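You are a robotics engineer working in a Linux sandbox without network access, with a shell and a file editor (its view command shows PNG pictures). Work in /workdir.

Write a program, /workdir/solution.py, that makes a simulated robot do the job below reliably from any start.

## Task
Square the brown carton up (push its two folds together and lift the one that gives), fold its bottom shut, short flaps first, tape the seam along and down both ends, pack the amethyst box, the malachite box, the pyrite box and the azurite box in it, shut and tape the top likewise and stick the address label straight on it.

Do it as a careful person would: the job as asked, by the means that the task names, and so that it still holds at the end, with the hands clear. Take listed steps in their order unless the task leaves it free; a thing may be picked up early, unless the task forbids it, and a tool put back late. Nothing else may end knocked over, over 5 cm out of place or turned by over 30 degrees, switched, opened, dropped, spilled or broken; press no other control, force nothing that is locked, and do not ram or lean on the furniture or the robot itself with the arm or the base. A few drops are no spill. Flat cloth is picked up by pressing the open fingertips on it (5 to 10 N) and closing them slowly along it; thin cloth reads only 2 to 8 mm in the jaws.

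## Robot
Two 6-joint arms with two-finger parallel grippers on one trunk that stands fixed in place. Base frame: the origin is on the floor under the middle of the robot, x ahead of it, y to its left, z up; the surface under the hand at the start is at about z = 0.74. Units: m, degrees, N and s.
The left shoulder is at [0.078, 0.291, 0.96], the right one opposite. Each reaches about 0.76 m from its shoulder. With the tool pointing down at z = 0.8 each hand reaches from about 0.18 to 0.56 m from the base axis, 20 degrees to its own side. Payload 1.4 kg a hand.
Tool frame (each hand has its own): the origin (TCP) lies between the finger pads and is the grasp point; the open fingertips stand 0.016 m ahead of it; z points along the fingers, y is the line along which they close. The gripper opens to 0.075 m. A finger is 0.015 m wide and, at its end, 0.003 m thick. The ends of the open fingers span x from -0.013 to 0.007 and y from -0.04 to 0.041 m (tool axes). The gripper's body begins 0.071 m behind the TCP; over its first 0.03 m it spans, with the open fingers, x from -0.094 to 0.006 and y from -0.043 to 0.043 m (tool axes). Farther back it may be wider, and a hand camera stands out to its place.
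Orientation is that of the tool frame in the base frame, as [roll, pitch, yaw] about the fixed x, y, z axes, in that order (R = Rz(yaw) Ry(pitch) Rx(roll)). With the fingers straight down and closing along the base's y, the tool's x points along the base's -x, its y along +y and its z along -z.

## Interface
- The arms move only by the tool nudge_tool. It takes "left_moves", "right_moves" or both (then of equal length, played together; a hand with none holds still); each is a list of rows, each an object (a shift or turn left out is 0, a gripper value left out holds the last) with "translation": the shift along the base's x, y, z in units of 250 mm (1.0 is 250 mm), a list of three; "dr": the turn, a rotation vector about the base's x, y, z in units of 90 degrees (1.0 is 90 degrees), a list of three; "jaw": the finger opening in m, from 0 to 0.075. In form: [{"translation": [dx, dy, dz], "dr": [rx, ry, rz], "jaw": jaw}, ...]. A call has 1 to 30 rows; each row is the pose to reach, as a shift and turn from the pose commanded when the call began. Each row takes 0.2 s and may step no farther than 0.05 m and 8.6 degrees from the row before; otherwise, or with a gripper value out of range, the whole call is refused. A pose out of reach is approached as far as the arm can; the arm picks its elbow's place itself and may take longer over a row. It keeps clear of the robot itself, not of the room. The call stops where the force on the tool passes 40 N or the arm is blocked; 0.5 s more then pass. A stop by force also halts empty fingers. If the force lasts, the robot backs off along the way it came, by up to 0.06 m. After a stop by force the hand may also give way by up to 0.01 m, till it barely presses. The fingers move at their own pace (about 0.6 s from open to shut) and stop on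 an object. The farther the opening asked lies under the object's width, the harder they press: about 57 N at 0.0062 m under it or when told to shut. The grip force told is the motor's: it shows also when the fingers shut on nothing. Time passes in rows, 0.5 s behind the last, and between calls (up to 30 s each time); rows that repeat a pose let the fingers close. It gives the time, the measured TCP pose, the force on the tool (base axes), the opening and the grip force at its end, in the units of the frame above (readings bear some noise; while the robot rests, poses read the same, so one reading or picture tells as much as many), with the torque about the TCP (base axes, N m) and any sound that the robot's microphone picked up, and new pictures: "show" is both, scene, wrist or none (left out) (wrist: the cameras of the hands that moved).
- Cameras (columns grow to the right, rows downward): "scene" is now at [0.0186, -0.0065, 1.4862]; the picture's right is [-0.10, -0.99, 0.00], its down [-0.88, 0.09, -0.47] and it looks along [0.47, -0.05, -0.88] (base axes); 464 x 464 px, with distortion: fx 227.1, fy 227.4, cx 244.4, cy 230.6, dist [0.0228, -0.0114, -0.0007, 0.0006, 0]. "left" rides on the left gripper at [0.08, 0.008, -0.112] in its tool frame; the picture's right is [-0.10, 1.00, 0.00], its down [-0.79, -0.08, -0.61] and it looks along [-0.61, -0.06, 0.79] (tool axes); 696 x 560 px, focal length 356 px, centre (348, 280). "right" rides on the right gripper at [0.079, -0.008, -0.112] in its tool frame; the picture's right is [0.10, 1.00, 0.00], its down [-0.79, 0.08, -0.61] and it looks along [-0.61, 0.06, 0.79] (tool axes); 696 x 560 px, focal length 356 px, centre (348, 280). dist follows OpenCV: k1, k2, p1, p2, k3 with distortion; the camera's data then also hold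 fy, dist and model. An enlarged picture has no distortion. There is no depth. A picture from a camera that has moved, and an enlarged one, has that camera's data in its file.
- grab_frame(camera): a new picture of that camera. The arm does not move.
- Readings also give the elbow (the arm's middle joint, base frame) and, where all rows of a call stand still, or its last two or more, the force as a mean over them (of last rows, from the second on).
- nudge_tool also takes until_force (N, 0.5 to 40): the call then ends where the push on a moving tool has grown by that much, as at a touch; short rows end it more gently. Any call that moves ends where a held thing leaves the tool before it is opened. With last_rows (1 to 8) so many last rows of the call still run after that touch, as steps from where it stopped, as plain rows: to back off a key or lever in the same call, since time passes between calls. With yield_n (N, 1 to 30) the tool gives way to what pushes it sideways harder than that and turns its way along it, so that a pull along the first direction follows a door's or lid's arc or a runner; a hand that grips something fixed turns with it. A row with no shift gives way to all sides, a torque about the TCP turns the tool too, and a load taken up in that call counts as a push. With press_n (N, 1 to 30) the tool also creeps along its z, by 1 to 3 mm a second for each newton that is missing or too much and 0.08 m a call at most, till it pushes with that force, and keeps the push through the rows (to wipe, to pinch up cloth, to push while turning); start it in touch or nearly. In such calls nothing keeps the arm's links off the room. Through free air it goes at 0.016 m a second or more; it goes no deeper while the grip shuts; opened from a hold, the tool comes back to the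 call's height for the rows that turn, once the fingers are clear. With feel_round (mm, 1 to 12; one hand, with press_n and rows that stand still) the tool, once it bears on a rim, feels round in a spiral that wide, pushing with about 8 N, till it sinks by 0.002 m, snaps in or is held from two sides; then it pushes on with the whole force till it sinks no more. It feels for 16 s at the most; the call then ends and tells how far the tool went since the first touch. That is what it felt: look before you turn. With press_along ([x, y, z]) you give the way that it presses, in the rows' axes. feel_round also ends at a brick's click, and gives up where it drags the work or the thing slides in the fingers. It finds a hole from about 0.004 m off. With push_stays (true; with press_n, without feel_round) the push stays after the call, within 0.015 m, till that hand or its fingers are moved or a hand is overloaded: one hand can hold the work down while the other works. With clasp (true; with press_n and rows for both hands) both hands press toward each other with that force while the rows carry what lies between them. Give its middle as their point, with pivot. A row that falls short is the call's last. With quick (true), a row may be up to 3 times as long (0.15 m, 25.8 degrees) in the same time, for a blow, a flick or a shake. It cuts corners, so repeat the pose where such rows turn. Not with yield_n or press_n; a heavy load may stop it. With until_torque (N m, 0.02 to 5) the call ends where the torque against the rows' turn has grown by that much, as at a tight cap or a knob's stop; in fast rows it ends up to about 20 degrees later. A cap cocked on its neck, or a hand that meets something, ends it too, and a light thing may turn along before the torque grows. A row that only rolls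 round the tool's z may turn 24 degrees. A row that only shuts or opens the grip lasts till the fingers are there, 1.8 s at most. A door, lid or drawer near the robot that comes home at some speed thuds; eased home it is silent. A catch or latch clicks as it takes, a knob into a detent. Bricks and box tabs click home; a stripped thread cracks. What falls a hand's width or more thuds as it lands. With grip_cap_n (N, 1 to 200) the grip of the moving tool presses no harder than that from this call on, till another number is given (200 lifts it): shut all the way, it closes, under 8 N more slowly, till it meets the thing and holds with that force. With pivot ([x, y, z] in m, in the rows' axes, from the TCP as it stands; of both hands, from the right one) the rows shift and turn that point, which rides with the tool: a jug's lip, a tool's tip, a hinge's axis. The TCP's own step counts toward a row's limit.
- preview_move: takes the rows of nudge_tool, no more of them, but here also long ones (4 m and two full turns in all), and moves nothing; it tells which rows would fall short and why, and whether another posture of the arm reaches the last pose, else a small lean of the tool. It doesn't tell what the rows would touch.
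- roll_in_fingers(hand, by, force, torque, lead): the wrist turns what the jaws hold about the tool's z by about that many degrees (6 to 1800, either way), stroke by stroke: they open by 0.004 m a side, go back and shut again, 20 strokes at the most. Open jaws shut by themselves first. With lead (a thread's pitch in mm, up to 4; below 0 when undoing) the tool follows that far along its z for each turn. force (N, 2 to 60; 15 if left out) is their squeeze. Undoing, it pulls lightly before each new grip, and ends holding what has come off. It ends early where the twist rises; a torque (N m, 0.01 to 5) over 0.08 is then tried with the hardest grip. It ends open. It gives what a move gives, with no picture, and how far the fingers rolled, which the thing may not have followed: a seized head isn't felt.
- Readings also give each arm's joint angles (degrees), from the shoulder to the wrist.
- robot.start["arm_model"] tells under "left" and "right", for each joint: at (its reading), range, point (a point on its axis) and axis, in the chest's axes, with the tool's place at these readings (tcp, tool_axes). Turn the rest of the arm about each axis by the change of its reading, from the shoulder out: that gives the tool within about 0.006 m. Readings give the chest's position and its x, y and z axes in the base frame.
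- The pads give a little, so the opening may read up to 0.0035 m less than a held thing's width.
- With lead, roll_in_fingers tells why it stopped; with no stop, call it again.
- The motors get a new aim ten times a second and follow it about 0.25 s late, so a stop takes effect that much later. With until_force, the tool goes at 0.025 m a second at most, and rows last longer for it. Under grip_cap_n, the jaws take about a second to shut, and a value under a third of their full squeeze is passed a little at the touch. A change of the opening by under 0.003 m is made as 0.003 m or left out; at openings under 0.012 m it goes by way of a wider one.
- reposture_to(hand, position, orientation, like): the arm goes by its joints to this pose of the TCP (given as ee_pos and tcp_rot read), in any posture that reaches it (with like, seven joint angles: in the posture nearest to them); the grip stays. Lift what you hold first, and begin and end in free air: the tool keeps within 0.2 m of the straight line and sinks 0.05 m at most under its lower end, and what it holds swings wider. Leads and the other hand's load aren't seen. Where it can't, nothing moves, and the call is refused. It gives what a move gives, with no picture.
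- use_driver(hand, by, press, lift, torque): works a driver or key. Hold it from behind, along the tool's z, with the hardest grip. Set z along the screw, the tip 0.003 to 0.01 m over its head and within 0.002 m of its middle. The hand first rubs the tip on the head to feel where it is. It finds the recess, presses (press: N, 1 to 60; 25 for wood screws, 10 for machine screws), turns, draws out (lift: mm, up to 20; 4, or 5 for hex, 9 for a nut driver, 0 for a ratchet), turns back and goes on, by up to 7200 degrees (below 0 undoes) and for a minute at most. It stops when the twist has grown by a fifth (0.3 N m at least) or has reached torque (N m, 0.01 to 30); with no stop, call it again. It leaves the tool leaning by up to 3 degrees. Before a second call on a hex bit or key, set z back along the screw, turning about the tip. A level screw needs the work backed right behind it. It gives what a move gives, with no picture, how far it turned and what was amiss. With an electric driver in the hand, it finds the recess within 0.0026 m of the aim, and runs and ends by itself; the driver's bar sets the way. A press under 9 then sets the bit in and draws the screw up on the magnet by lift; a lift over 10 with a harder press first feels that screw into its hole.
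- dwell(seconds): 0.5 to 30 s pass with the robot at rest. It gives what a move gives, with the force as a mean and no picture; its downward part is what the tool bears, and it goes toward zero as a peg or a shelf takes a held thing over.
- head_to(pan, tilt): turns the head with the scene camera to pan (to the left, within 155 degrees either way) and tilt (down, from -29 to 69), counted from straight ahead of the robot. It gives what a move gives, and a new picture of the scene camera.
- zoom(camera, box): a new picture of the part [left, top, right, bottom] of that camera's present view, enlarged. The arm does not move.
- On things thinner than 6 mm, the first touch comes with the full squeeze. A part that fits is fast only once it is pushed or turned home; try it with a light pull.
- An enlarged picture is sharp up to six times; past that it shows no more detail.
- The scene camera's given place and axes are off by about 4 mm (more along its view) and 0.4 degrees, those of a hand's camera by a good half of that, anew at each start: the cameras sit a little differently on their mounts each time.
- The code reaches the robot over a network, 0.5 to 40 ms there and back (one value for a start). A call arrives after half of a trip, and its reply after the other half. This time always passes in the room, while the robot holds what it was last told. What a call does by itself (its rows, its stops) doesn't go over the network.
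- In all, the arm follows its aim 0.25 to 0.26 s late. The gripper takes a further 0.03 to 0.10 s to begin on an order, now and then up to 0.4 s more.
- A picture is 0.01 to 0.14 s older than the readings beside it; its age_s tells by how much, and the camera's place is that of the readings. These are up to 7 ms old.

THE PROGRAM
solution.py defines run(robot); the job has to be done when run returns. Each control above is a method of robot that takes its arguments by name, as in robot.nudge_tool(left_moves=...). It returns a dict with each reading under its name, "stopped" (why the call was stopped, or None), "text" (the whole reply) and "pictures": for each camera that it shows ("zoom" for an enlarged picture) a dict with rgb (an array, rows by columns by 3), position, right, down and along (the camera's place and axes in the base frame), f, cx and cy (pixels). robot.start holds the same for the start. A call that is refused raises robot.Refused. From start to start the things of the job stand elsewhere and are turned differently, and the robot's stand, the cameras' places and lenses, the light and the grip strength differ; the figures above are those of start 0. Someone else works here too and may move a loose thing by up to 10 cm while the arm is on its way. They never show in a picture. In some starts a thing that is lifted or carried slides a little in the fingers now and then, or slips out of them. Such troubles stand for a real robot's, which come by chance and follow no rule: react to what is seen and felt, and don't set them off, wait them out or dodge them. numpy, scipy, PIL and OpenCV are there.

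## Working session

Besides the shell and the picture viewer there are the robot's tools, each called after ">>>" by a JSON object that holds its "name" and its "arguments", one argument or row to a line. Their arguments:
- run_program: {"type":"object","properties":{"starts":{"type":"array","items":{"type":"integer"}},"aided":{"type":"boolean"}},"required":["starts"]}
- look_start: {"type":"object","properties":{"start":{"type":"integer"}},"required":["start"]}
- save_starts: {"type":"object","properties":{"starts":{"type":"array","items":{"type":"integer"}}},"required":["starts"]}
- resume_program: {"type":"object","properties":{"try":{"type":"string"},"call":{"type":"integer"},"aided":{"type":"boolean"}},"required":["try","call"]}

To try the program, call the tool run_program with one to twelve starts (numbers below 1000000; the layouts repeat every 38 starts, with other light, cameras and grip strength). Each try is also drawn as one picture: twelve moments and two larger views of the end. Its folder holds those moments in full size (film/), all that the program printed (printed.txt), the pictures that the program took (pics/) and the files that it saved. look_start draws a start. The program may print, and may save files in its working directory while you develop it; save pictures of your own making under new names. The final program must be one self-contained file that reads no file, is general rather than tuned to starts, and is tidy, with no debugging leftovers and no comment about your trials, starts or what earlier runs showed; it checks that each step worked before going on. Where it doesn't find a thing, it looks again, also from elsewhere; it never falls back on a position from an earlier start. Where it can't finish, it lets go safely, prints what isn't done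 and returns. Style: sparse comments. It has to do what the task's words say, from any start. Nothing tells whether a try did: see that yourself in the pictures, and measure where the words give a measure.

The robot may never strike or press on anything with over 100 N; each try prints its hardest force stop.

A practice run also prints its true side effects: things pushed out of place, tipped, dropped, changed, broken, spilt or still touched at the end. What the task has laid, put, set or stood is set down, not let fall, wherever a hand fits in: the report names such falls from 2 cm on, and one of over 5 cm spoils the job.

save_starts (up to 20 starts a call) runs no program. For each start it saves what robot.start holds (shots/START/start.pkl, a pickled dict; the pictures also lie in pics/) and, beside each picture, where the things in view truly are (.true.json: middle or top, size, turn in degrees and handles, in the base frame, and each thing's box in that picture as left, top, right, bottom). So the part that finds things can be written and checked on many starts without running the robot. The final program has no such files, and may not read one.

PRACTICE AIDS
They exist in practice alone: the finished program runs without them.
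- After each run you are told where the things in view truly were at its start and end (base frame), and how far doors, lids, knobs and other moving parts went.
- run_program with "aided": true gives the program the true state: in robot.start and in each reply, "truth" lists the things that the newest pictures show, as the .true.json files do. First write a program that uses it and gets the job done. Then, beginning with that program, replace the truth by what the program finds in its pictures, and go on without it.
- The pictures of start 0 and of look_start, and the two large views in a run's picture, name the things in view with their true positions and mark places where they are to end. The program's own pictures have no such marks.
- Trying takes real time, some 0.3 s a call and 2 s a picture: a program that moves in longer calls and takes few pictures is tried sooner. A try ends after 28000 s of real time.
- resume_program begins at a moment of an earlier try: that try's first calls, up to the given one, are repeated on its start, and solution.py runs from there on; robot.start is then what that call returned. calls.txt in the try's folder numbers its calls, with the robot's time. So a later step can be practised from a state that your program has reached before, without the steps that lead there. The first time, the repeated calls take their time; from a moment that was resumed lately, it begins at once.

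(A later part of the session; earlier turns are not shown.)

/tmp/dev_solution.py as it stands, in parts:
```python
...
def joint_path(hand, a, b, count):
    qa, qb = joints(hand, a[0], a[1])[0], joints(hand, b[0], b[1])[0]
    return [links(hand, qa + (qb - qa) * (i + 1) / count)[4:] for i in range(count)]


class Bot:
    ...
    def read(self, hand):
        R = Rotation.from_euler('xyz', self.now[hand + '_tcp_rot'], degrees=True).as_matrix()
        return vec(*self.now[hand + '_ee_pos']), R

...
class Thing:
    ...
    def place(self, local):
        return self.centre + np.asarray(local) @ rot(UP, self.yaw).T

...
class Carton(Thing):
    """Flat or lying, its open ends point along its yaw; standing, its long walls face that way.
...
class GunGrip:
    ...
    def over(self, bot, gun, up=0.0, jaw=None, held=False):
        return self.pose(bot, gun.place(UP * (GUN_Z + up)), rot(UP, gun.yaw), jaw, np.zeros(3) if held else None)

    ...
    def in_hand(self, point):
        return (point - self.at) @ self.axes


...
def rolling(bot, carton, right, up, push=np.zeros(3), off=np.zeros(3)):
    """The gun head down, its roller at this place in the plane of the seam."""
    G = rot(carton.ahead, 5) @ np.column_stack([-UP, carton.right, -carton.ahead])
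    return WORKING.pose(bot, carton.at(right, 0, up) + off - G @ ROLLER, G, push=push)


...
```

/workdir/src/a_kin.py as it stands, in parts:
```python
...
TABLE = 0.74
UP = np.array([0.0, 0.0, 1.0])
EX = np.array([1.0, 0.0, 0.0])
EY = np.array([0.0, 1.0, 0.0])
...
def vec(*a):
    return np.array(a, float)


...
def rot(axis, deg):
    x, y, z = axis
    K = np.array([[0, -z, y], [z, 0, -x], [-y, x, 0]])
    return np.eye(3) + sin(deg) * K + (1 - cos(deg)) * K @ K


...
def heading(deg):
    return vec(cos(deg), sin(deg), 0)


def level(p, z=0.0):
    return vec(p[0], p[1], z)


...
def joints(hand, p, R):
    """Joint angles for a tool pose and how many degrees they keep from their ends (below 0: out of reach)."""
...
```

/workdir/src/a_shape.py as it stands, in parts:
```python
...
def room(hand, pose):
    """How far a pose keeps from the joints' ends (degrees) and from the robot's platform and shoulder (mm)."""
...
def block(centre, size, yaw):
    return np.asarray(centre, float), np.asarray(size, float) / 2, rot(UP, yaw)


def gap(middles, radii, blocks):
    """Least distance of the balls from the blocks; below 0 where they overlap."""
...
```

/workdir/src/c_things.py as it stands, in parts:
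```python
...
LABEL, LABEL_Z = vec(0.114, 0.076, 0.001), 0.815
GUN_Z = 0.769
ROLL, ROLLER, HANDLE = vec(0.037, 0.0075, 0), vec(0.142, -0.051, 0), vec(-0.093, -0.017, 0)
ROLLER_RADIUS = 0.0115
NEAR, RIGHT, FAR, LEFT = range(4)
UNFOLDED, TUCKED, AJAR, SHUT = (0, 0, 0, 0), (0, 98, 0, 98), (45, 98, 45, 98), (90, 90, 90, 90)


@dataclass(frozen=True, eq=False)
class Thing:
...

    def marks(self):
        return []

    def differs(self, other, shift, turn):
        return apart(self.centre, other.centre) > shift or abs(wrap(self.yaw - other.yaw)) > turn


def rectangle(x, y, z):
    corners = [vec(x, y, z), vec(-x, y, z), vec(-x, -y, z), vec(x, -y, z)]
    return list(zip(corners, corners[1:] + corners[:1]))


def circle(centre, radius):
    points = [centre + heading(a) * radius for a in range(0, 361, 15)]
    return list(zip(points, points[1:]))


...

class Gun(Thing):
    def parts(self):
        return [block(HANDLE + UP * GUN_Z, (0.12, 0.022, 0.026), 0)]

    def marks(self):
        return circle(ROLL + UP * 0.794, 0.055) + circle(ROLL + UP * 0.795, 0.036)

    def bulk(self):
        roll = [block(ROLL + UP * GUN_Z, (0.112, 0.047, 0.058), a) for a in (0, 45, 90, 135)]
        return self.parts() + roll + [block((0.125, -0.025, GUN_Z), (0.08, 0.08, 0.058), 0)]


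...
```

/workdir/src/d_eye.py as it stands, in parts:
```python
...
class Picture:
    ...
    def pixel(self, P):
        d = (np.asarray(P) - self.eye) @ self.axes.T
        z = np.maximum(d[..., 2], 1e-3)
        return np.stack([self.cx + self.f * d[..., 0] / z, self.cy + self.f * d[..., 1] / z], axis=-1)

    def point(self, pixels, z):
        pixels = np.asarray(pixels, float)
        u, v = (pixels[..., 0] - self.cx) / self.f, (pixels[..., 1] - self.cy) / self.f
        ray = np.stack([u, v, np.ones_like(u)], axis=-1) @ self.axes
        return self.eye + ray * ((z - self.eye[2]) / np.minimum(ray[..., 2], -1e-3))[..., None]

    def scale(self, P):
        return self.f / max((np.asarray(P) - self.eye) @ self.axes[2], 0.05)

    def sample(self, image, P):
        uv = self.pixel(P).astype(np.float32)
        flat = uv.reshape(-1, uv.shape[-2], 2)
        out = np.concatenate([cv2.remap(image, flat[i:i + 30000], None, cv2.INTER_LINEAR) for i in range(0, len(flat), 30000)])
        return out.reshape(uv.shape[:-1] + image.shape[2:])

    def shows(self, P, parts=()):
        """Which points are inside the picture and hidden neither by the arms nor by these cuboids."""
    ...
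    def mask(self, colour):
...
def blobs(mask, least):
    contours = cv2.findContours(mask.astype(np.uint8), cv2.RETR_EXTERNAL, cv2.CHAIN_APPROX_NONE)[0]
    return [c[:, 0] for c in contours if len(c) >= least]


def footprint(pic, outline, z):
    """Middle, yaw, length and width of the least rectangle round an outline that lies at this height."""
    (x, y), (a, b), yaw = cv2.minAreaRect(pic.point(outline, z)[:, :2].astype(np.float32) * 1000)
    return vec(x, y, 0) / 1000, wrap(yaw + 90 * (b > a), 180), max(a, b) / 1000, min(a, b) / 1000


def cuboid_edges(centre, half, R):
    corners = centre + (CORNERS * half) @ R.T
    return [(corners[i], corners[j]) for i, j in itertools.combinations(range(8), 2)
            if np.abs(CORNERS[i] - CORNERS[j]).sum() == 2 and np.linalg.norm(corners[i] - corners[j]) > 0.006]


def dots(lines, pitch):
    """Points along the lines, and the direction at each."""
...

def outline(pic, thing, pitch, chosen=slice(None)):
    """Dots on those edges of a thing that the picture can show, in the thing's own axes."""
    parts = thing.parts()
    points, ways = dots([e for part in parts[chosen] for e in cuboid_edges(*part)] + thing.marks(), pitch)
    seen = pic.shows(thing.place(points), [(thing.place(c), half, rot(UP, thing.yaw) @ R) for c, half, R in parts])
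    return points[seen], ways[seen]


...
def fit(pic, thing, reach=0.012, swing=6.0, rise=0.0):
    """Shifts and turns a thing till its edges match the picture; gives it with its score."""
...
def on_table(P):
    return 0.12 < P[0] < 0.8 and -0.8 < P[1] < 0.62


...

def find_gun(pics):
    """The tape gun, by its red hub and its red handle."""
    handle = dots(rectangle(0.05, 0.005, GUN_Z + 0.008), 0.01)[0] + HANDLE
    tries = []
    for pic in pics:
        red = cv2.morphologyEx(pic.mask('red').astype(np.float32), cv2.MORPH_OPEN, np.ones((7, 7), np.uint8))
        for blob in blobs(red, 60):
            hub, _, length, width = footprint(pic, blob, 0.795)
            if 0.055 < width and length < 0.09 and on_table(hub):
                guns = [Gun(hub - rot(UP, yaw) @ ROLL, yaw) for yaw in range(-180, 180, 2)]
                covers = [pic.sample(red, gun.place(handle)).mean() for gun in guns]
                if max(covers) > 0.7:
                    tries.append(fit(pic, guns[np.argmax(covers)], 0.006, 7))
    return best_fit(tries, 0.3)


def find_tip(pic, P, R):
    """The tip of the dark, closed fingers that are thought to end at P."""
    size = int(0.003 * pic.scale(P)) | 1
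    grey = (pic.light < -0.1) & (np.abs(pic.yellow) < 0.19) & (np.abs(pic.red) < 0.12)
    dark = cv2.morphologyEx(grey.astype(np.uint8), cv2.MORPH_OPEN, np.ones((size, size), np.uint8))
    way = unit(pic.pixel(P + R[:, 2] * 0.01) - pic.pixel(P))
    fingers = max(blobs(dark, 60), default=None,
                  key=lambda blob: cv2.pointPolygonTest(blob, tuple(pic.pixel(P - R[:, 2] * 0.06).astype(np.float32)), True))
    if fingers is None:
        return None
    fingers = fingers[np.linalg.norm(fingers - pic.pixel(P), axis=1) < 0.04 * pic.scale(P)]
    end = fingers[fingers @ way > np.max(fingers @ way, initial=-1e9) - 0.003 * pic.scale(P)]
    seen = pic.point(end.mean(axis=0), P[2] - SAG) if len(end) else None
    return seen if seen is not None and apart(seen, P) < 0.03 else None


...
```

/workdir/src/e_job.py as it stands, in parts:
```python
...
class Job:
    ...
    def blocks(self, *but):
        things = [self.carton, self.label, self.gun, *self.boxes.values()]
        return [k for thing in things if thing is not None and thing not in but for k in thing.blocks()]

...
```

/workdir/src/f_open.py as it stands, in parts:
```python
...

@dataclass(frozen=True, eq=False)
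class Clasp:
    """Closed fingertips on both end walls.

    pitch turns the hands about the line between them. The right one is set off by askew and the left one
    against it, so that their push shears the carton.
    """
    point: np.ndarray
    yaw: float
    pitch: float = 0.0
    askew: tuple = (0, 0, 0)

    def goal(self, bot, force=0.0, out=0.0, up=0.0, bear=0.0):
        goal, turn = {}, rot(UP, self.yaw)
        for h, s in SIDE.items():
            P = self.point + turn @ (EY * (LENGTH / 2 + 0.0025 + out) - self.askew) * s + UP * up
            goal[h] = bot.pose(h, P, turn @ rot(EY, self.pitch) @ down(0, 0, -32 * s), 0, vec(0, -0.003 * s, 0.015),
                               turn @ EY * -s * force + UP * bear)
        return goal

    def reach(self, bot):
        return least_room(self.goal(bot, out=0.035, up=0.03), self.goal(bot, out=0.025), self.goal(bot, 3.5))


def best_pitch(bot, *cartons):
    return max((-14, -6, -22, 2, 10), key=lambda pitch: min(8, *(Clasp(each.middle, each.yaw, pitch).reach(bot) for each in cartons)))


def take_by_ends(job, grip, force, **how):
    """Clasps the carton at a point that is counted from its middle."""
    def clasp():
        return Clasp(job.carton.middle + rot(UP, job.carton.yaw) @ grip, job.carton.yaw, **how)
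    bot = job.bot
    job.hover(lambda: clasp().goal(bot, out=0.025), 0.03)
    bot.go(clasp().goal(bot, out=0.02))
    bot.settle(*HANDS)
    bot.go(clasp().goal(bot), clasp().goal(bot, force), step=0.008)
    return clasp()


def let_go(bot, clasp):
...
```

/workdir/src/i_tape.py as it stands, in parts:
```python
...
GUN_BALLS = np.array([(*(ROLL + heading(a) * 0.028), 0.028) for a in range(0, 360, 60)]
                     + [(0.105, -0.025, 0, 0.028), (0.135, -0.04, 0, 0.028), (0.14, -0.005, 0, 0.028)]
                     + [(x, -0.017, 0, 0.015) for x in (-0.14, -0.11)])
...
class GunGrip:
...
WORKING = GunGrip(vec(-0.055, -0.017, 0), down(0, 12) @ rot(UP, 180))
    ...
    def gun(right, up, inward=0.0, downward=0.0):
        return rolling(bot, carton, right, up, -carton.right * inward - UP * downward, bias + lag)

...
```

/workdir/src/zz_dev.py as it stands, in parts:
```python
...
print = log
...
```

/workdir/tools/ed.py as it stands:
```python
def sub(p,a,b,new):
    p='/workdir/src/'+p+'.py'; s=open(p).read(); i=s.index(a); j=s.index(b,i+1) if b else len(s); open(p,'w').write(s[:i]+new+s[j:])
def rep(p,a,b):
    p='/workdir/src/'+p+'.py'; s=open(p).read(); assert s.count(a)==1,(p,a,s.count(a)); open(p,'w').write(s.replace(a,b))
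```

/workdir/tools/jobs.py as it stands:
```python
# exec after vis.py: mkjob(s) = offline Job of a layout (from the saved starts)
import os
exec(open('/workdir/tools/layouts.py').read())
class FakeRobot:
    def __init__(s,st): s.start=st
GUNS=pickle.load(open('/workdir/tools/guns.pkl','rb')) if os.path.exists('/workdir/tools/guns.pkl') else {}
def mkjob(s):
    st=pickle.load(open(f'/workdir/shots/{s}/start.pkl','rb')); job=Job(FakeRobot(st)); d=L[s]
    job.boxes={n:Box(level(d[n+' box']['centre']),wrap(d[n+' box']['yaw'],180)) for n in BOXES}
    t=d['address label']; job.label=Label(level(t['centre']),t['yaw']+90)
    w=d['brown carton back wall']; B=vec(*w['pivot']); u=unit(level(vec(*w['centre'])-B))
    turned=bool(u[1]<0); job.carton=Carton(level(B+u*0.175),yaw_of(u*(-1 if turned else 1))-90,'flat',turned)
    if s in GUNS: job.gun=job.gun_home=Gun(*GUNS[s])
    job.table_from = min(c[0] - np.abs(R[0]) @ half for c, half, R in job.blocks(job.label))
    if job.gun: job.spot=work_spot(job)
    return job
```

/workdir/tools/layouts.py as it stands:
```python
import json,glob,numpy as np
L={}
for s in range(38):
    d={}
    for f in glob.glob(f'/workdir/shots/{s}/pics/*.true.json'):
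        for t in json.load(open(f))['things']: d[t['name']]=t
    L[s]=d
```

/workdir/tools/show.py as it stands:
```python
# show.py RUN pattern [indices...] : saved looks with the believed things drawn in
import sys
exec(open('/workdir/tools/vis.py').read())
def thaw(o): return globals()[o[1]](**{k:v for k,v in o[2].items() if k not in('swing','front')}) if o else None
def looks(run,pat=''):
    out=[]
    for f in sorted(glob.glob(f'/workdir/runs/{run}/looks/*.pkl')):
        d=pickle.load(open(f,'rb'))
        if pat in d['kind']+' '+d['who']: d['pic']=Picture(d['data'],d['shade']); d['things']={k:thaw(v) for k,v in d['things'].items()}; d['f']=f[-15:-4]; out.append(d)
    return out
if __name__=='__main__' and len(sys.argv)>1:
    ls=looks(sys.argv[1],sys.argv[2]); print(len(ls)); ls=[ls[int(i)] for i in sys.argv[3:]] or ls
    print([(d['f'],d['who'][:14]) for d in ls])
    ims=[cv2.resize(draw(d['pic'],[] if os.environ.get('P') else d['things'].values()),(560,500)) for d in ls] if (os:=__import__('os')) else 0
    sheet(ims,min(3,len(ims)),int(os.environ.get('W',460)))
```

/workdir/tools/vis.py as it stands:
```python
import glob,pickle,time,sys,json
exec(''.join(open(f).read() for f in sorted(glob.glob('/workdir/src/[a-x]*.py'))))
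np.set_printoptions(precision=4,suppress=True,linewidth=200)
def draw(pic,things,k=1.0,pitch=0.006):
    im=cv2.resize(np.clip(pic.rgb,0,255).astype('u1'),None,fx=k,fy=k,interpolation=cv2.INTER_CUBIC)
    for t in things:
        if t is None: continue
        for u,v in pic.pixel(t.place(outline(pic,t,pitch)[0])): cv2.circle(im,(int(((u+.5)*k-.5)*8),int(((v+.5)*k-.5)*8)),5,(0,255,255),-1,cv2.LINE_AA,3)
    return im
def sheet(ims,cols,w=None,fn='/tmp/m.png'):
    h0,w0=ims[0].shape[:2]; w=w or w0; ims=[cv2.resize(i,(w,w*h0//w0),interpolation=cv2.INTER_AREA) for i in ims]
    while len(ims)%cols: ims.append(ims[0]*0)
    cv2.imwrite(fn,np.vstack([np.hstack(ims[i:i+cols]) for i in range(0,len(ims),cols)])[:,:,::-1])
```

```bash
cd /workdir && cat > /tmp/g.py <<'E'
import sys; sys.argv=sys.argv[:1]
exec(open('/workdir/tools/show.py').read())
ims=[]
def gun_truth(d):
    return next((t for t in d['now'].get('truth') or [] if 'tape gun' in t['name']),None)
for run,t0 in (('096_start6',564),('096_start17',944),('096_start5',910),('096_start9',346),('093_start33',372),('092_start8',468)):
    n=0
    for d in looks(run,'scene'):
        t=gun_truth(d)
        if float(d['f'][:7])>t0+3 and t:
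            pic=d['pic']; u,v=pic.pixel(vec(*t['centre'])); s=pic.scale(vec(*t['centre']))*0.2
            if s*.6<u<pic.rgb.shape[1]-s*.6 and s*.6<v<pic.rgb.shape[0]-s*.6:
                M=np.array([[250/s,0,250-u*250/s],[0,250/s,250-v*250/s]]); ims.append(cv2.warpAffine(pic.rgb,M,(500,500),flags=cv2.INTER_CUBIC).clip(0,255).astype('u1')); print(run,d['f'],t); break
sheet(ims,3)
E
python3 /tmp/g.py
```

```text
096_start6 00576.8_074 {'name': 'red tape gun', 'centre': [0.327, -0.436, 0.767], 'size': [0.307, 0.125, 0.058], 'yaw': 81.0, 'tilt': 175, 'foot_top_z': [0.726, 0.809], 'handles': [[0.296, -0.525, 0.761]]}
096_start17 00952.7_117 {'name': 'red tape gun', 'centre': [0.582, -0.427, 0.789], 'size': [0.307, 0.125, 0.058], 'yaw': 153.0, 'tilt': 90, 'foot_top_z': [0.676, 0.903], 'handles': [[0.666, -0.469, 0.772]]}
096_start9 00358.6_037 {'name': 'red tape gun', 'centre': [0.479, -0.526, 0.769], 'size': [0.307, 0.125, 0.058], 'yaw': 114.0, 'tilt': 0, 'foot_top_z': [0.74, 0.798], 'handles': [[0.533, -0.604, 0.769]]}
093_start33 00714.9_068 {'name': 'red tape gun', 'centre': [0.528, -0.442, 0.769], 'size': [0.307, 0.125, 0.058], 'yaw': 43.0, 'tilt': 0, 'foot_top_z': [0.74, 0.798], 'handles': [[0.471, -0.518, 0.769]]}
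```

View /tmp/m.png

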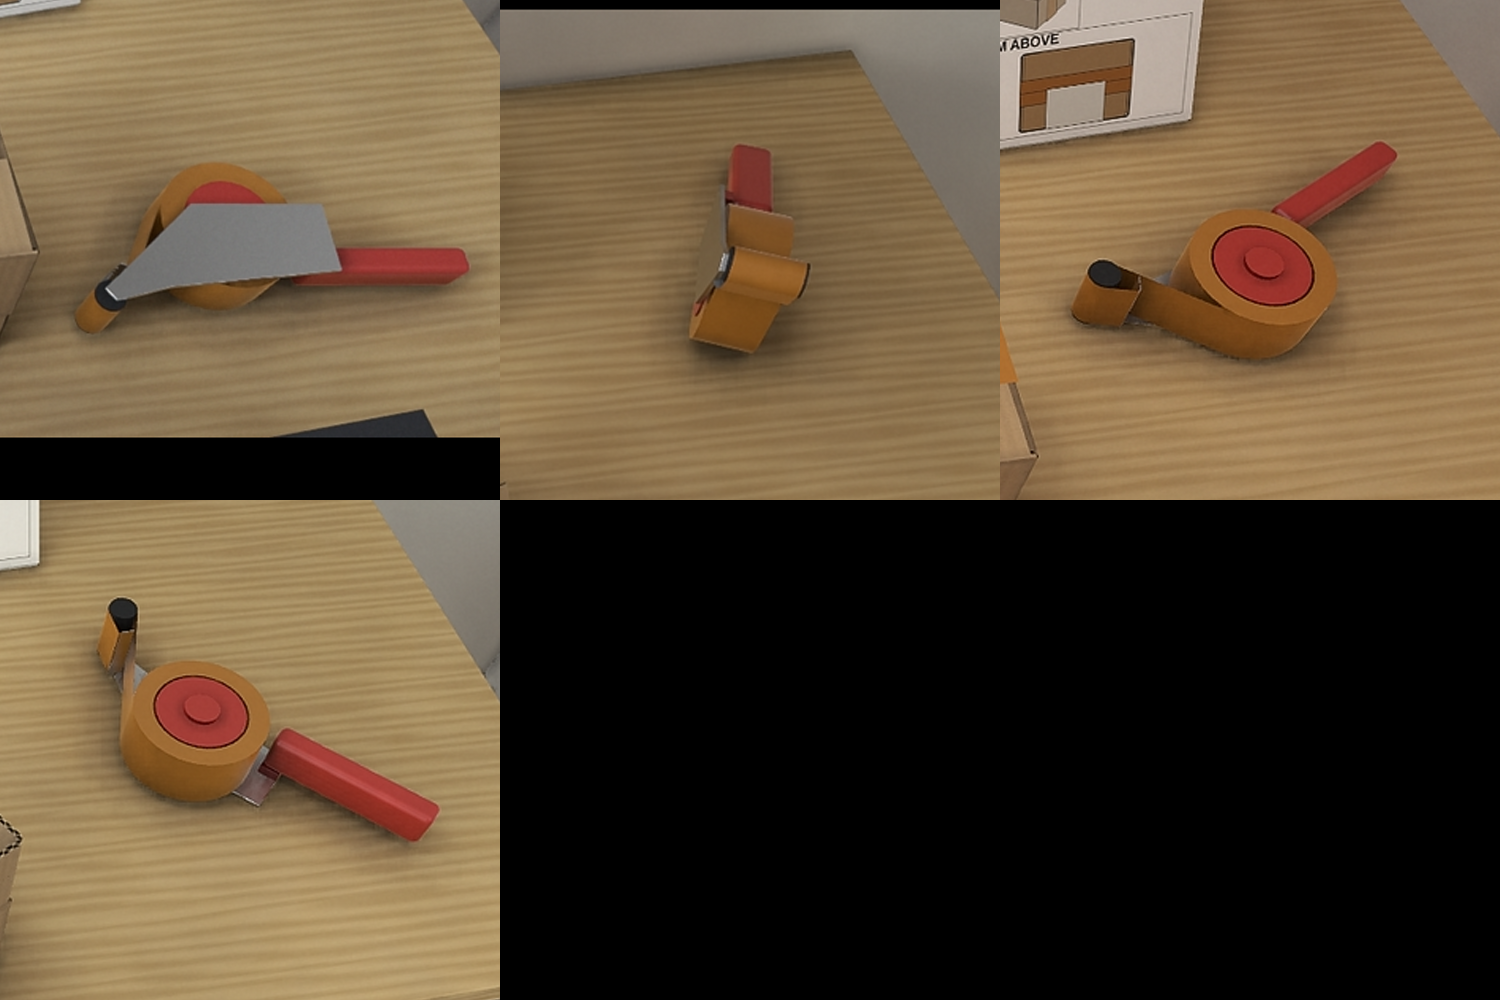

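```bash
cd /workdir && cat > /tmp/low.py <<'E'
import sys; sys.argv=sys.argv[:1]
exec(open('/workdir/tools/vis.py').read()); exec(open('/workdir/tools/jobs.py').read())
job=mkjob(0); bot=job.bot
for spot,stand,stance in (((0.37,-0.07),(0.44,-0.47,42),'bottom up'),((0.35,-0.13),(0.5,-0.53,42),'bottom up'),((0.43,-0.06),(0.56,-0.47,50),'upright'),((0.34,-0.14),(0.38,-0.53,42),'upright')):
    c=Carton(vec(*spot,0),0,stance,flaps=AJAR); g=Gun(vec(*stand[:2],0),stand[2])
    a=WORKING.over(bot,g,0.03,held=True)['right']; b=rolling(bot,c,0.19,0.785-c.hinge)['right']
    load=np.column_stack([WORKING.in_hand(GUN_BALLS[:,:3]),GUN_BALLS[:,3]])
    print(spot,stand,np.round(joints('right',*a[:2])[0]),np.round(joints('right',*b[:2])[0]))
    for p,R in [a[:2]]+joint_path('right',a,b,8):
        m=p+load[:,:3]@R.T; low=(m[:,2]-load[:,3]).min()-TABLE; G=R@WORKING.axes.T
        q=p-UP*(low-0.05)
        print('  ',np.round(p*1000),'low',round(low*1000),'roller',np.round((p+R@WORKING.in_hand(ROLLER))*1000),'Gx',np.round(G[:,0],2),'Gz',np.round(G[:,2],2),'room',round(room('right',(p,R))),round(room('right',(q,R))),'gap',round(1000*gap(m,load[:,3],c.blocks())))
E
python3 /tmp/low.py
```

```text
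(0.37, -0.07) (0.44, -0.47, 42) [-43.  38.  97.  42.  74.  95.] [ -6. -41. 163. -29.  83.   4.]
   [ 423. -517.  816.] low 52 roller [ 592. -411.  831.] Gx [0.74 0.67 0.07] Gz [-0.07 -0.03  1.  ] room 23 23 gap 202
   [ 435. -488.  849.] low 71 roller [ 567. -338.  863.] Gx [0.53 0.85 0.02] Gz [-0.23  0.12  0.97] room 34 34 gap 133
   [ 441. -458.  880.] low 80 roller [ 529. -278.  876.] Gx [ 0.3   0.95 -0.1 ] Gz [-0.41  0.22  0.89] room 46 46 gap 74
   [ 440. -428.  908.] low 79 roller [ 486. -236.  873.] Gx [ 0.09  0.96 -0.28] Gz [-0.58  0.28  0.76] room 53 49 gap 36
   [ 436. -399.  934.] low 64 roller [ 447. -214.  859.] Gx [-0.06  0.87 -0.49] Gz [-0.74  0.29  0.61] room 45 43 gap 18
   [ 427. -373.  957.] low 48 roller [ 419. -210.  842.] Gx [-0.13  0.72 -0.69] Gz [-0.87  0.26  0.43] room 36 37 gap 16
   [ 415. -350.  979.] low 39 roller [ 403. -221.  827.] Gx [-0.11  0.51 -0.85] Gz [-0.95  0.19  0.24] room 28 30 gap 27
   [ 400. -330. 1000.] low 41 roller [ 401. -240.  821.] Gx [-0.01  0.29 -0.96] Gz [-0.99  0.1   0.04] room 20 21 gap 46
   [ 381. -312. 1019.] low 58 roller [ 409. -264.  827.] Gx [ 0.14  0.07 -0.99] Gz [-0.99 -0.   -0.14] room 12 10 gap 69
(0.35, -0.13) (0.5, -0.53, 42) [-43.  56.  63.  58.  74.  95.] [-30. -41. 163. -26.  60.  -2.]
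   [ 483. -577.  821.] low 56 roller [ 652. -471.  836.] Gx [0.74 0.67 0.07] Gz [-0.08 -0.02  1.  ] room 23 23 gap 227
   [ 489. -556.  869.] low 93 roller [ 624. -411.  891.] Gx [0.55 0.83 0.07] Gz [-0.26  0.09  0.96] room 35 35 gap 192
   [ 484. -531.  911.] low 117 roller [ 580. -355.  922.] Gx [ 0.34  0.94 -0.02] Gz [-0.44  0.18  0.88] room 47 47 gap 130
   [ 473. -502.  946.] low 127 roller [ 528. -311.  930.] Gx [ 0.14  0.97 -0.19] Gz [-0.61  0.24  0.75] room 59 59 gap 73
   [ 455. -474.  974.] low 119 roller [ 476. -283.  918.] Gx [-0.01  0.92 -0.4 ] Gz [-0.76  0.26  0.6 ] room 62 52 gap 36
   [ 433. -446.  993.] low 96 roller [ 432. -273.  893.] Gx [-0.09  0.78 -0.62] Gz [-0.88  0.24  0.42] room 49 42 gap 18
   [ 409. -420. 1006.] low 72 roller [ 401. -281.  862.] Gx [-0.09  0.57 -0.82] Gz [-0.96  0.18  0.23] room 37 33 gap 27
   [ 384. -396. 1012.] low 55 roller [ 384. -304.  835.] Gx [-0.02  0.3  -0.95] Gz [-0.99  0.09  0.05] room 24 24 gap 50
   [ 360. -375. 1013.] low 51 roller [ 382. -337.  818.] Gx [ 0.12  0.02 -0.99] Gz [-0.99 -0.01 -0.12] room 12 12 gap 81
(0.43, -0.06) (0.56, -0.47, 50) [-33.  65.  46.  66.  74.  97.] [ -2. -20. 155. -41.  87.   4.]
   [ 550. -519.  823.] low 58 roller [ 702. -390.  838.] Gx [0.64 0.77 0.07] Gz [-0.08 -0.03  1.  ] room 16 17 gap 222
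   [ 566. -491.  854.] low 75 roller [ 677. -325.  867.] Gx [0.41 0.91 0.02] Gz [-0.25  0.09  0.96] room 33 33 gap 165
   [ 573. -459.  885.] low 83 roller [ 640. -271.  878.] Gx [ 0.19  0.98 -0.11] Gz [-0.43  0.18  0.88] room 44 44 gap 110
   [ 570. -427.  914.] low 82 roller [ 597. -233.  876.] Gx [ 0.    0.96 -0.29] Gz [-0.61  0.23  0.76] room 56 56 gap 66
   [ 559. -396.  940.] low 68 roller [ 556. -211.  863.] Gx [-0.12  0.86 -0.5 ] Gz [-0.76  0.24  0.6 ] room 67 67 gap 41
   [ 540. -366.  964.] low 54 roller [ 522. -205.  847.] Gx [-0.17  0.7  -0.7 ] Gz [-0.88  0.21  0.43] room 61 61 gap 23
   [ 514. -340.  986.] low 46 roller [ 497. -213.  833.] Gx [-0.13  0.5  -0.86] Gz [-0.96  0.16  0.23] room 48 48 gap 29
   [ 481. -318. 1005.] low 47 roller [ 481. -229.  826.] Gx [-0.01  0.29 -0.96] Gz [-1.    0.08  0.04] room 34 34 gap 45
   [ 442. -301. 1020.] low 59 roller [ 471. -251.  829.] Gx [ 0.15  0.08 -0.99] Gz [-0.99 -0.   -0.15] room 20 19 gap 67
(0.34, -0.14) (0.38, -0.53, 42) [-55.  40.  94.  47.  74.  83.] [-35. -43. 163. -23.  54.  -3.]
   [ 361. -577.  814.] low 50 roller [ 530. -471.  828.] Gx [0.74 0.67 0.07] Gz [-0.06 -0.03  1.  ] room 35 35 gap 179
   [ 374. -557.  852.] low 74 roller [ 512. -413.  869.] Gx [0.56 0.83 0.04] Gz [-0.24  0.11  0.97] room 46 46 gap 126
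   [ 382. -534.  886.] low 89 roller [ 482. -361.  890.] Gx [ 0.36  0.93 -0.06] Gz [-0.41  0.22  0.88] room 57 57 gap 77
   [ 384. -509.  916.] low 94 roller [ 445. -320.  892.] Gx [ 0.17  0.96 -0.23] Gz [-0.58  0.28  0.76] room 55 50 gap 46
   [ 383. -484.  942.] low 81 roller [ 410. -295.  879.] Gx [ 0.02  0.9  -0.43] Gz [-0.74  0.31  0.6 ] room 46 42 gap 29
   [ 378. -458.  963.] low 62 roller [ 381. -288.  858.] Gx [-0.07  0.76 -0.64] Gz [-0.86  0.28  0.42] room 38 36 gap 23
   [ 370. -433.  982.] low 46 roller [ 364. -297.  835.] Gx [-0.08  0.55 -0.83] Gz [-0.95  0.21  0.24] room 29 30 gap 33
   [ 361. -409.  998.] low 40 roller [ 361. -319.  819.] Gx [-0.02  0.29 -0.96] Gz [-0.99  0.11  0.06] room 20 22 gap 55
   [ 349. -386. 1011.] low 49 roller [ 369. -349.  816.] Gx [ 0.11  0.02 -0.99] Gz [-0.99 -0.01 -0.11] room 12 12 gap 83
```

```bash
cd /workdir && cat > /tmp/g2.py <<'E'
import sys; sys.argv=sys.argv[:1]
exec(open('/workdir/tools/show.py').read())
d=[d for d in looks('096_start6','scene') if d['f']=='00576.8_074'][0]; pic=d['pic']
print([t for t in d['now']['truth'] if 'box' in t['name']][:2], {k:v.centre for k,v in d['things'].items() if v}, d['offset'])
t=next(t for t in d['now']['truth'] if 'tape gun' in t['name']); C=vec(*t['centre']); cam=(d['offset']['left']+d['offset']['right'])/2
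ims=[]
for z in (0.796,0.77):
    xs=np.arange(-0.18,0.18,0.0004); ys=np.arange(0.09,-0.09,-0.0004)
    X,Y=np.meshgrid(xs,ys); G=rot(UP,t['yaw'])@rot(EX,180)
    P=level(C-cam,z)+X[...,None]*G[:,0]+Y[...,None]*G[:,1]
    im=pic.sample(pic.rgb,P).clip(0,255).astype('u1').copy()
    for x in np.arange(-0.16,0.17,0.02): cv2.line(im,(int((x+.18)/.0004),0),(int((x+.18)/.0004),450),(0,255,255) if abs(x)<1e-6 else (90,90,90),1)
    for y in np.arange(-0.08,0.09,0.02): cv2.line(im,(0,int((.09-y)/.0004)),(900,int((.09-y)/.0004)),(0,255,255) if abs(y)<1e-6 else (90,90,90),1)
    ims.append(im)
sheet(ims,1)
E
python3 /tmp/g2.py
```

```text
[{'name': 'amethyst box', 'centre': [0.419, 0.229, 0.757], 'size': [0.062, 0.046, 0.034], 'yaw': -3.0, 'tilt': 0, 'foot_top_z': [0.74, 0.774]}, {'name': 'malachite box', 'centre': [0.204, 0.197, 0.757], 'size': [0.062, 0.046, 0.034], 'yaw': 155.0, 'tilt': 0, 'foot_top_z': [0.74, 0.774]}] {'carton': array([ 0.3693, -0.1156,  0.    ]), 'label': array([0.4674, 0.0864, 0.    ]), 'amethyst': array([0.4167, 0.2207, 0.    ]), 'malachite': array([0.2019, 0.1873, 0.    ]), 'pyrite': array([0.3087, 0.0774, 0.    ]), 'azurite': array([0.3178, 0.2311, 0.    ])} {'left': array([0.0026, 0.0014, 0.    ]), 'right': array([-0.0034,  0.013 ,  0.    ])}
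```

View /tmp/m.png

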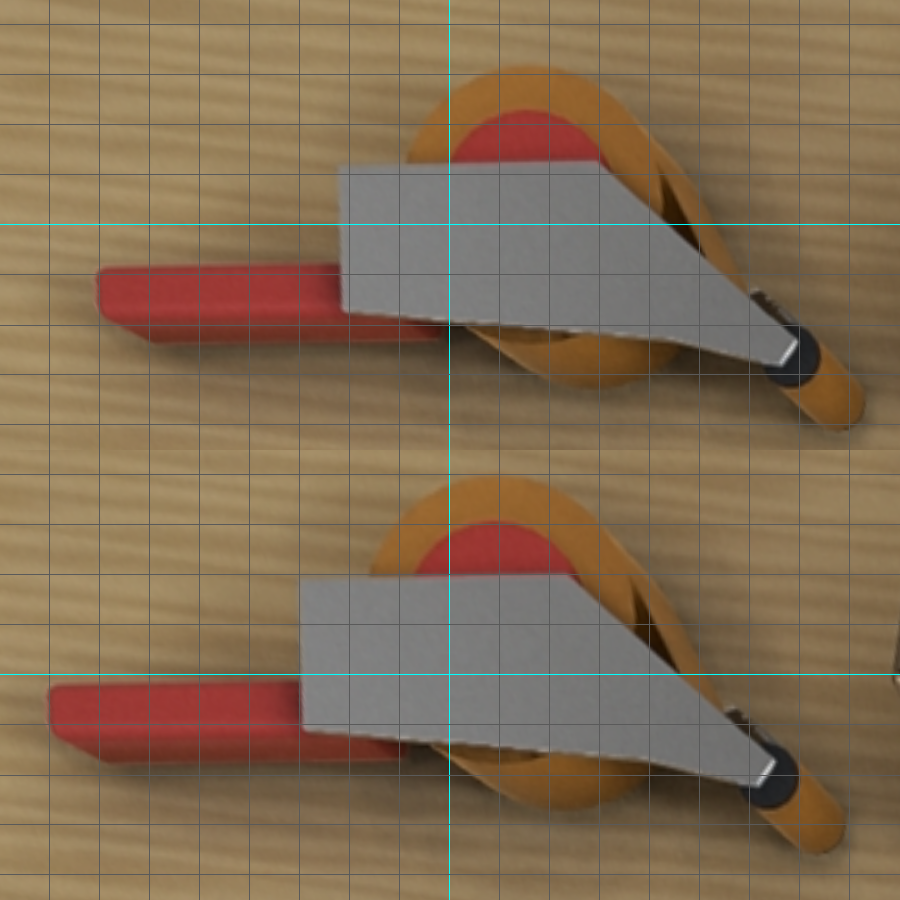

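```bash
cd /workdir && python3 - <<'E'
exec(open('tools/ed.py').read())
rep('c_things', "GUN_Z = 0.769\n", "")
rep('c_things', "ROLLER_RADIUS = 0.0115\n", """ROLLER_RADIUS = 0.0115
PLATE = [vec(x, y, -0.028) for x, y in ((-0.039, 0.022), (0.064, 0.024), (0.143, -0.046), (0.137, -0.056), (0.094, -0.046), (-0.037, -0.036))]
# How the tape gun can lie: its roll, its pitch and the height of its middle. It leans only while a hand holds it.
LIES = {'flat': (0, 0, 0.769), 'flipped': (180, 4.5, 0.767), 'roller up': (-90, 20.7, 0.789), 'roller down': (90, 6.7, 0.786),
        'leaning': (-103, 20.7, 0.794)}
""")
rep('c_things', """    def marks(self):
        return []

    def differs""", """    def marks(self):
        return []

    def solids(self):
        return self.parts()

    def differs""")
rep('c_things', """def rectangle(x, y, z):
    corners = [vec(x, y, z), vec(-x, y, z), vec(-x, -y, z), vec(x, -y, z)]
    return list(zip(corners, corners[1:] + corners[:1]))


def circle(centre, radius):
    points = [centre + heading(a) * radius for a in range(0, 361, 15)]
    return list(zip(points, points[1:]))
""", """def polygon(corners):
    return list(zip(corners, corners[1:] + corners[:1]))


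def rectangle(x, y, z):
    return polygon([vec(x, y, z), vec(-x, y, z), vec(-x, -y, z), vec(x, -y, z)])


def circle(centre, radius):
    return polygon([centre + heading(a) * radius for a in range(0, 360, 15)])
""")
sub('c_things', "class Gun(Thing):", "@dataclass(frozen=True, eq=False)\nclass Carton", '''@dataclass(frozen=True, eq=False)
class Gun(Thing):
    """The tape gun. In its own axes x leads from the handle to the roller, and z away from its steel plate."""
    lie: str = 'flat'

    @property
    def tilt(self):
        return rot(EY, -LIES[self.lie][1]) @ rot(EX, LIES[self.lie][0])

    @property
    def axes(self):
        return rot(UP, self.yaw) @ self.tilt

    def local(self, point):
        return point @ self.tilt.T + UP * LIES[self.lie][2]

    def at(self, point=np.zeros(3), up=0.0):
        return self.place(self.local(point)) + UP * up

    def tilted(self, *blocks):
        return [(self.local(centre), half, self.tilt @ R) for centre, half, R in blocks]

    def parts(self):
        return self.tilted(block(HANDLE, (0.12, 0.022, 0.026), 0))

    def marks(self):
        lines = circle(ROLL + UP * 0.025, 0.055) + circle(ROLL + UP * 0.026, 0.036)
        if self.lie != 'flat':
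            lines += circle(ROLL - UP * 0.025, 0.055) + polygon(PLATE)
            lines += [(ROLLER + heading(a) * ROLLER_RADIUS + UP * z, ROLLER + heading(a + 60) * ROLLER_RADIUS + UP * z)
                      for a in range(0, 360, 60) for z in (-0.025, 0.025)]
        return [(self.local(p), self.local(q)) for p, q in lines]

    def solids(self):
        roll = [block(ROLL, (0.1, 0.042, 0.049), a) for a in (0, 45, 90, 135)]
        plate = block((0.015, -0.008, -0.027), (0.1, 0.056, 0.002), 0), block((0.09, -0.02, -0.027), (0.1, 0.022, 0.002), -36)
        return self.parts() + (self.tilted(*roll, *plate) if self.lie != 'flat' else [])

    def bulk(self):
        roll = [block(ROLL, (0.112, 0.047, 0.058), a) for a in (0, 45, 90, 135)]
        return self.parts() + self.tilted(*roll, block((0.125, -0.025, 0), (0.08, 0.08, 0.058), 0))


''')
sub('d_eye', "    parts = thing.parts()\n    points, ways = dots([e for part", "    return points[seen], ways[seen]", """    points, ways = dots([e for part in thing.parts() for e in cuboid_edges(*part)] + thing.marks(), pitch)
    seen = pic.shows(thing.place(points), [(thing.place(c), half, rot(UP, thing.yaw) @ R) for c, half, R in thing.solids()])
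""")
rep('d_eye', "def outline(pic, thing, pitch, chosen=slice(None)):", "def outline(pic, thing, pitch):")
sub('d_eye', "def find_gun(pics):", "def find_tip", '''def find_gun(pics):
    """The tape gun: flat, by its red hub and its red handle; else by its handle and the best match of its outline."""
    handle, tries = dots(rectangle(0.05, 0.005, 0.008), 0.01)[0] + HANDLE, []
    reds = [(pic, cv2.morphologyEx(pic.mask('red').astype(np.float32), cv2.MORPH_OPEN, np.ones((7, 7), np.uint8))) for pic in pics]
    for pic, red in reds:
        for blob in blobs(red, 60):
            hub, _, length, width = footprint(pic, blob, 0.795)
            if 0.055 < width and length < 0.09 and on_table(hub):
                guns = [Gun(hub - rot(UP, yaw) @ ROLL, yaw) for yaw in range(-180, 180, 2)]
                covers = [pic.sample(red, gun.at(handle)).mean() for gun in guns]
                if max(covers) > 0.7:
                    tries.append(fit(pic, guns[np.argmax(covers)], 0.006, 7))
    for pic, red in reds if best_fit(tries, 0.5) is None else []:
        for blob, lie, turn in itertools.product(blobs(red, 60), list(LIES)[:4], (0, 180)):
            tail = Gun(np.zeros(3), 0, lie).local(HANDLE - EX * 0.06)
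            middle, yaw, length, width = footprint(pic, blob, 0.768)
            if 0.06 < length < 0.15 and width < 0.05 and on_table(middle):
                end = pic.point(pic.pixel(level(middle - heading(yaw + turn) * (length / 2 - 0.006), 0.768)), tail[2])
                tries.append(fit(pic, Gun(level(end - rot(UP, yaw + turn) @ tail), yaw + turn, lie), 0.018, 18))
    return best_fit(tries, 0.3)


''')
E
grep -n "GUN_Z\|chosen" src/*.py tools/*.py; cat > /tmp/g3.py <<'E'
import sys; sys.argv=sys.argv[:1]
exec(open('/workdir/tools/show.py').read())
_bf=best_fit
def best_fit(tries,least):
    if least==0.3: print('    ',[(g.lie,round(g.yaw),round(float(s),2)) for g,s in sorted(tries,key=lambda t:-t[1])[:5]])
    return _bf(tries,least)
ims=[]
for run,f in (('096_start6','00576.8_074'),('096_start17','00952.7_117'),('096_start9','00358.6_037'),('093_start33','00714.9_068')):
    d=[d for d in looks(run,'scene') if d['f']==f][0]; pic=d['pic']; t0=time.time(); g=find_gun([pic]); print(run,g,round(time.time()-t0,1))
    ims.append(draw(pic,[g],1,0.004))
sheet(ims,2,600)
E
python3 /tmp/g3.py
```

```text
src/i_tape.py:26:        return self.pose(bot, gun.place(UP * (GUN_Z + up)), rot(UP, gun.yaw), jaw, np.zeros(3) if held else None)
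     [('flipped', 82, 0.64), ('flipped', 257, 0.5), ('roller up', 253, 0.47), ('roller down', 85, 0.47), ('roller down', 254, 0.45)]
096_start6 Gun(centre=array([ 0.3278, -0.4476,  0.    ]), yaw=np.float64(81.89285060408275), lie='flipped') 0.8
     [('roller up', 155, 0.53), ('roller down', 154, 0.37), ('flat', 156, 0.34), ('flipped', 163, 0.29), ('flat', -22, 0.27)]
096_start17 Gun(centre=array([ 0.5845, -0.4208,  0.    ]), yaw=np.float64(154.760183162497), lie='roller up') 0.9
     [('flat', 115, 0.79)]
096_start9 Gun(centre=array([ 0.4712, -0.5417,  0.    ]), yaw=np.float64(115.22899447055562), lie='flat') 0.1
     [('flat', 44, 0.76)]
093_start33 Gun(centre=array([ 0.5337, -0.4328,  0.    ]), yaw=np.float64(43.5987525880867), lie='flat') 0.1
```

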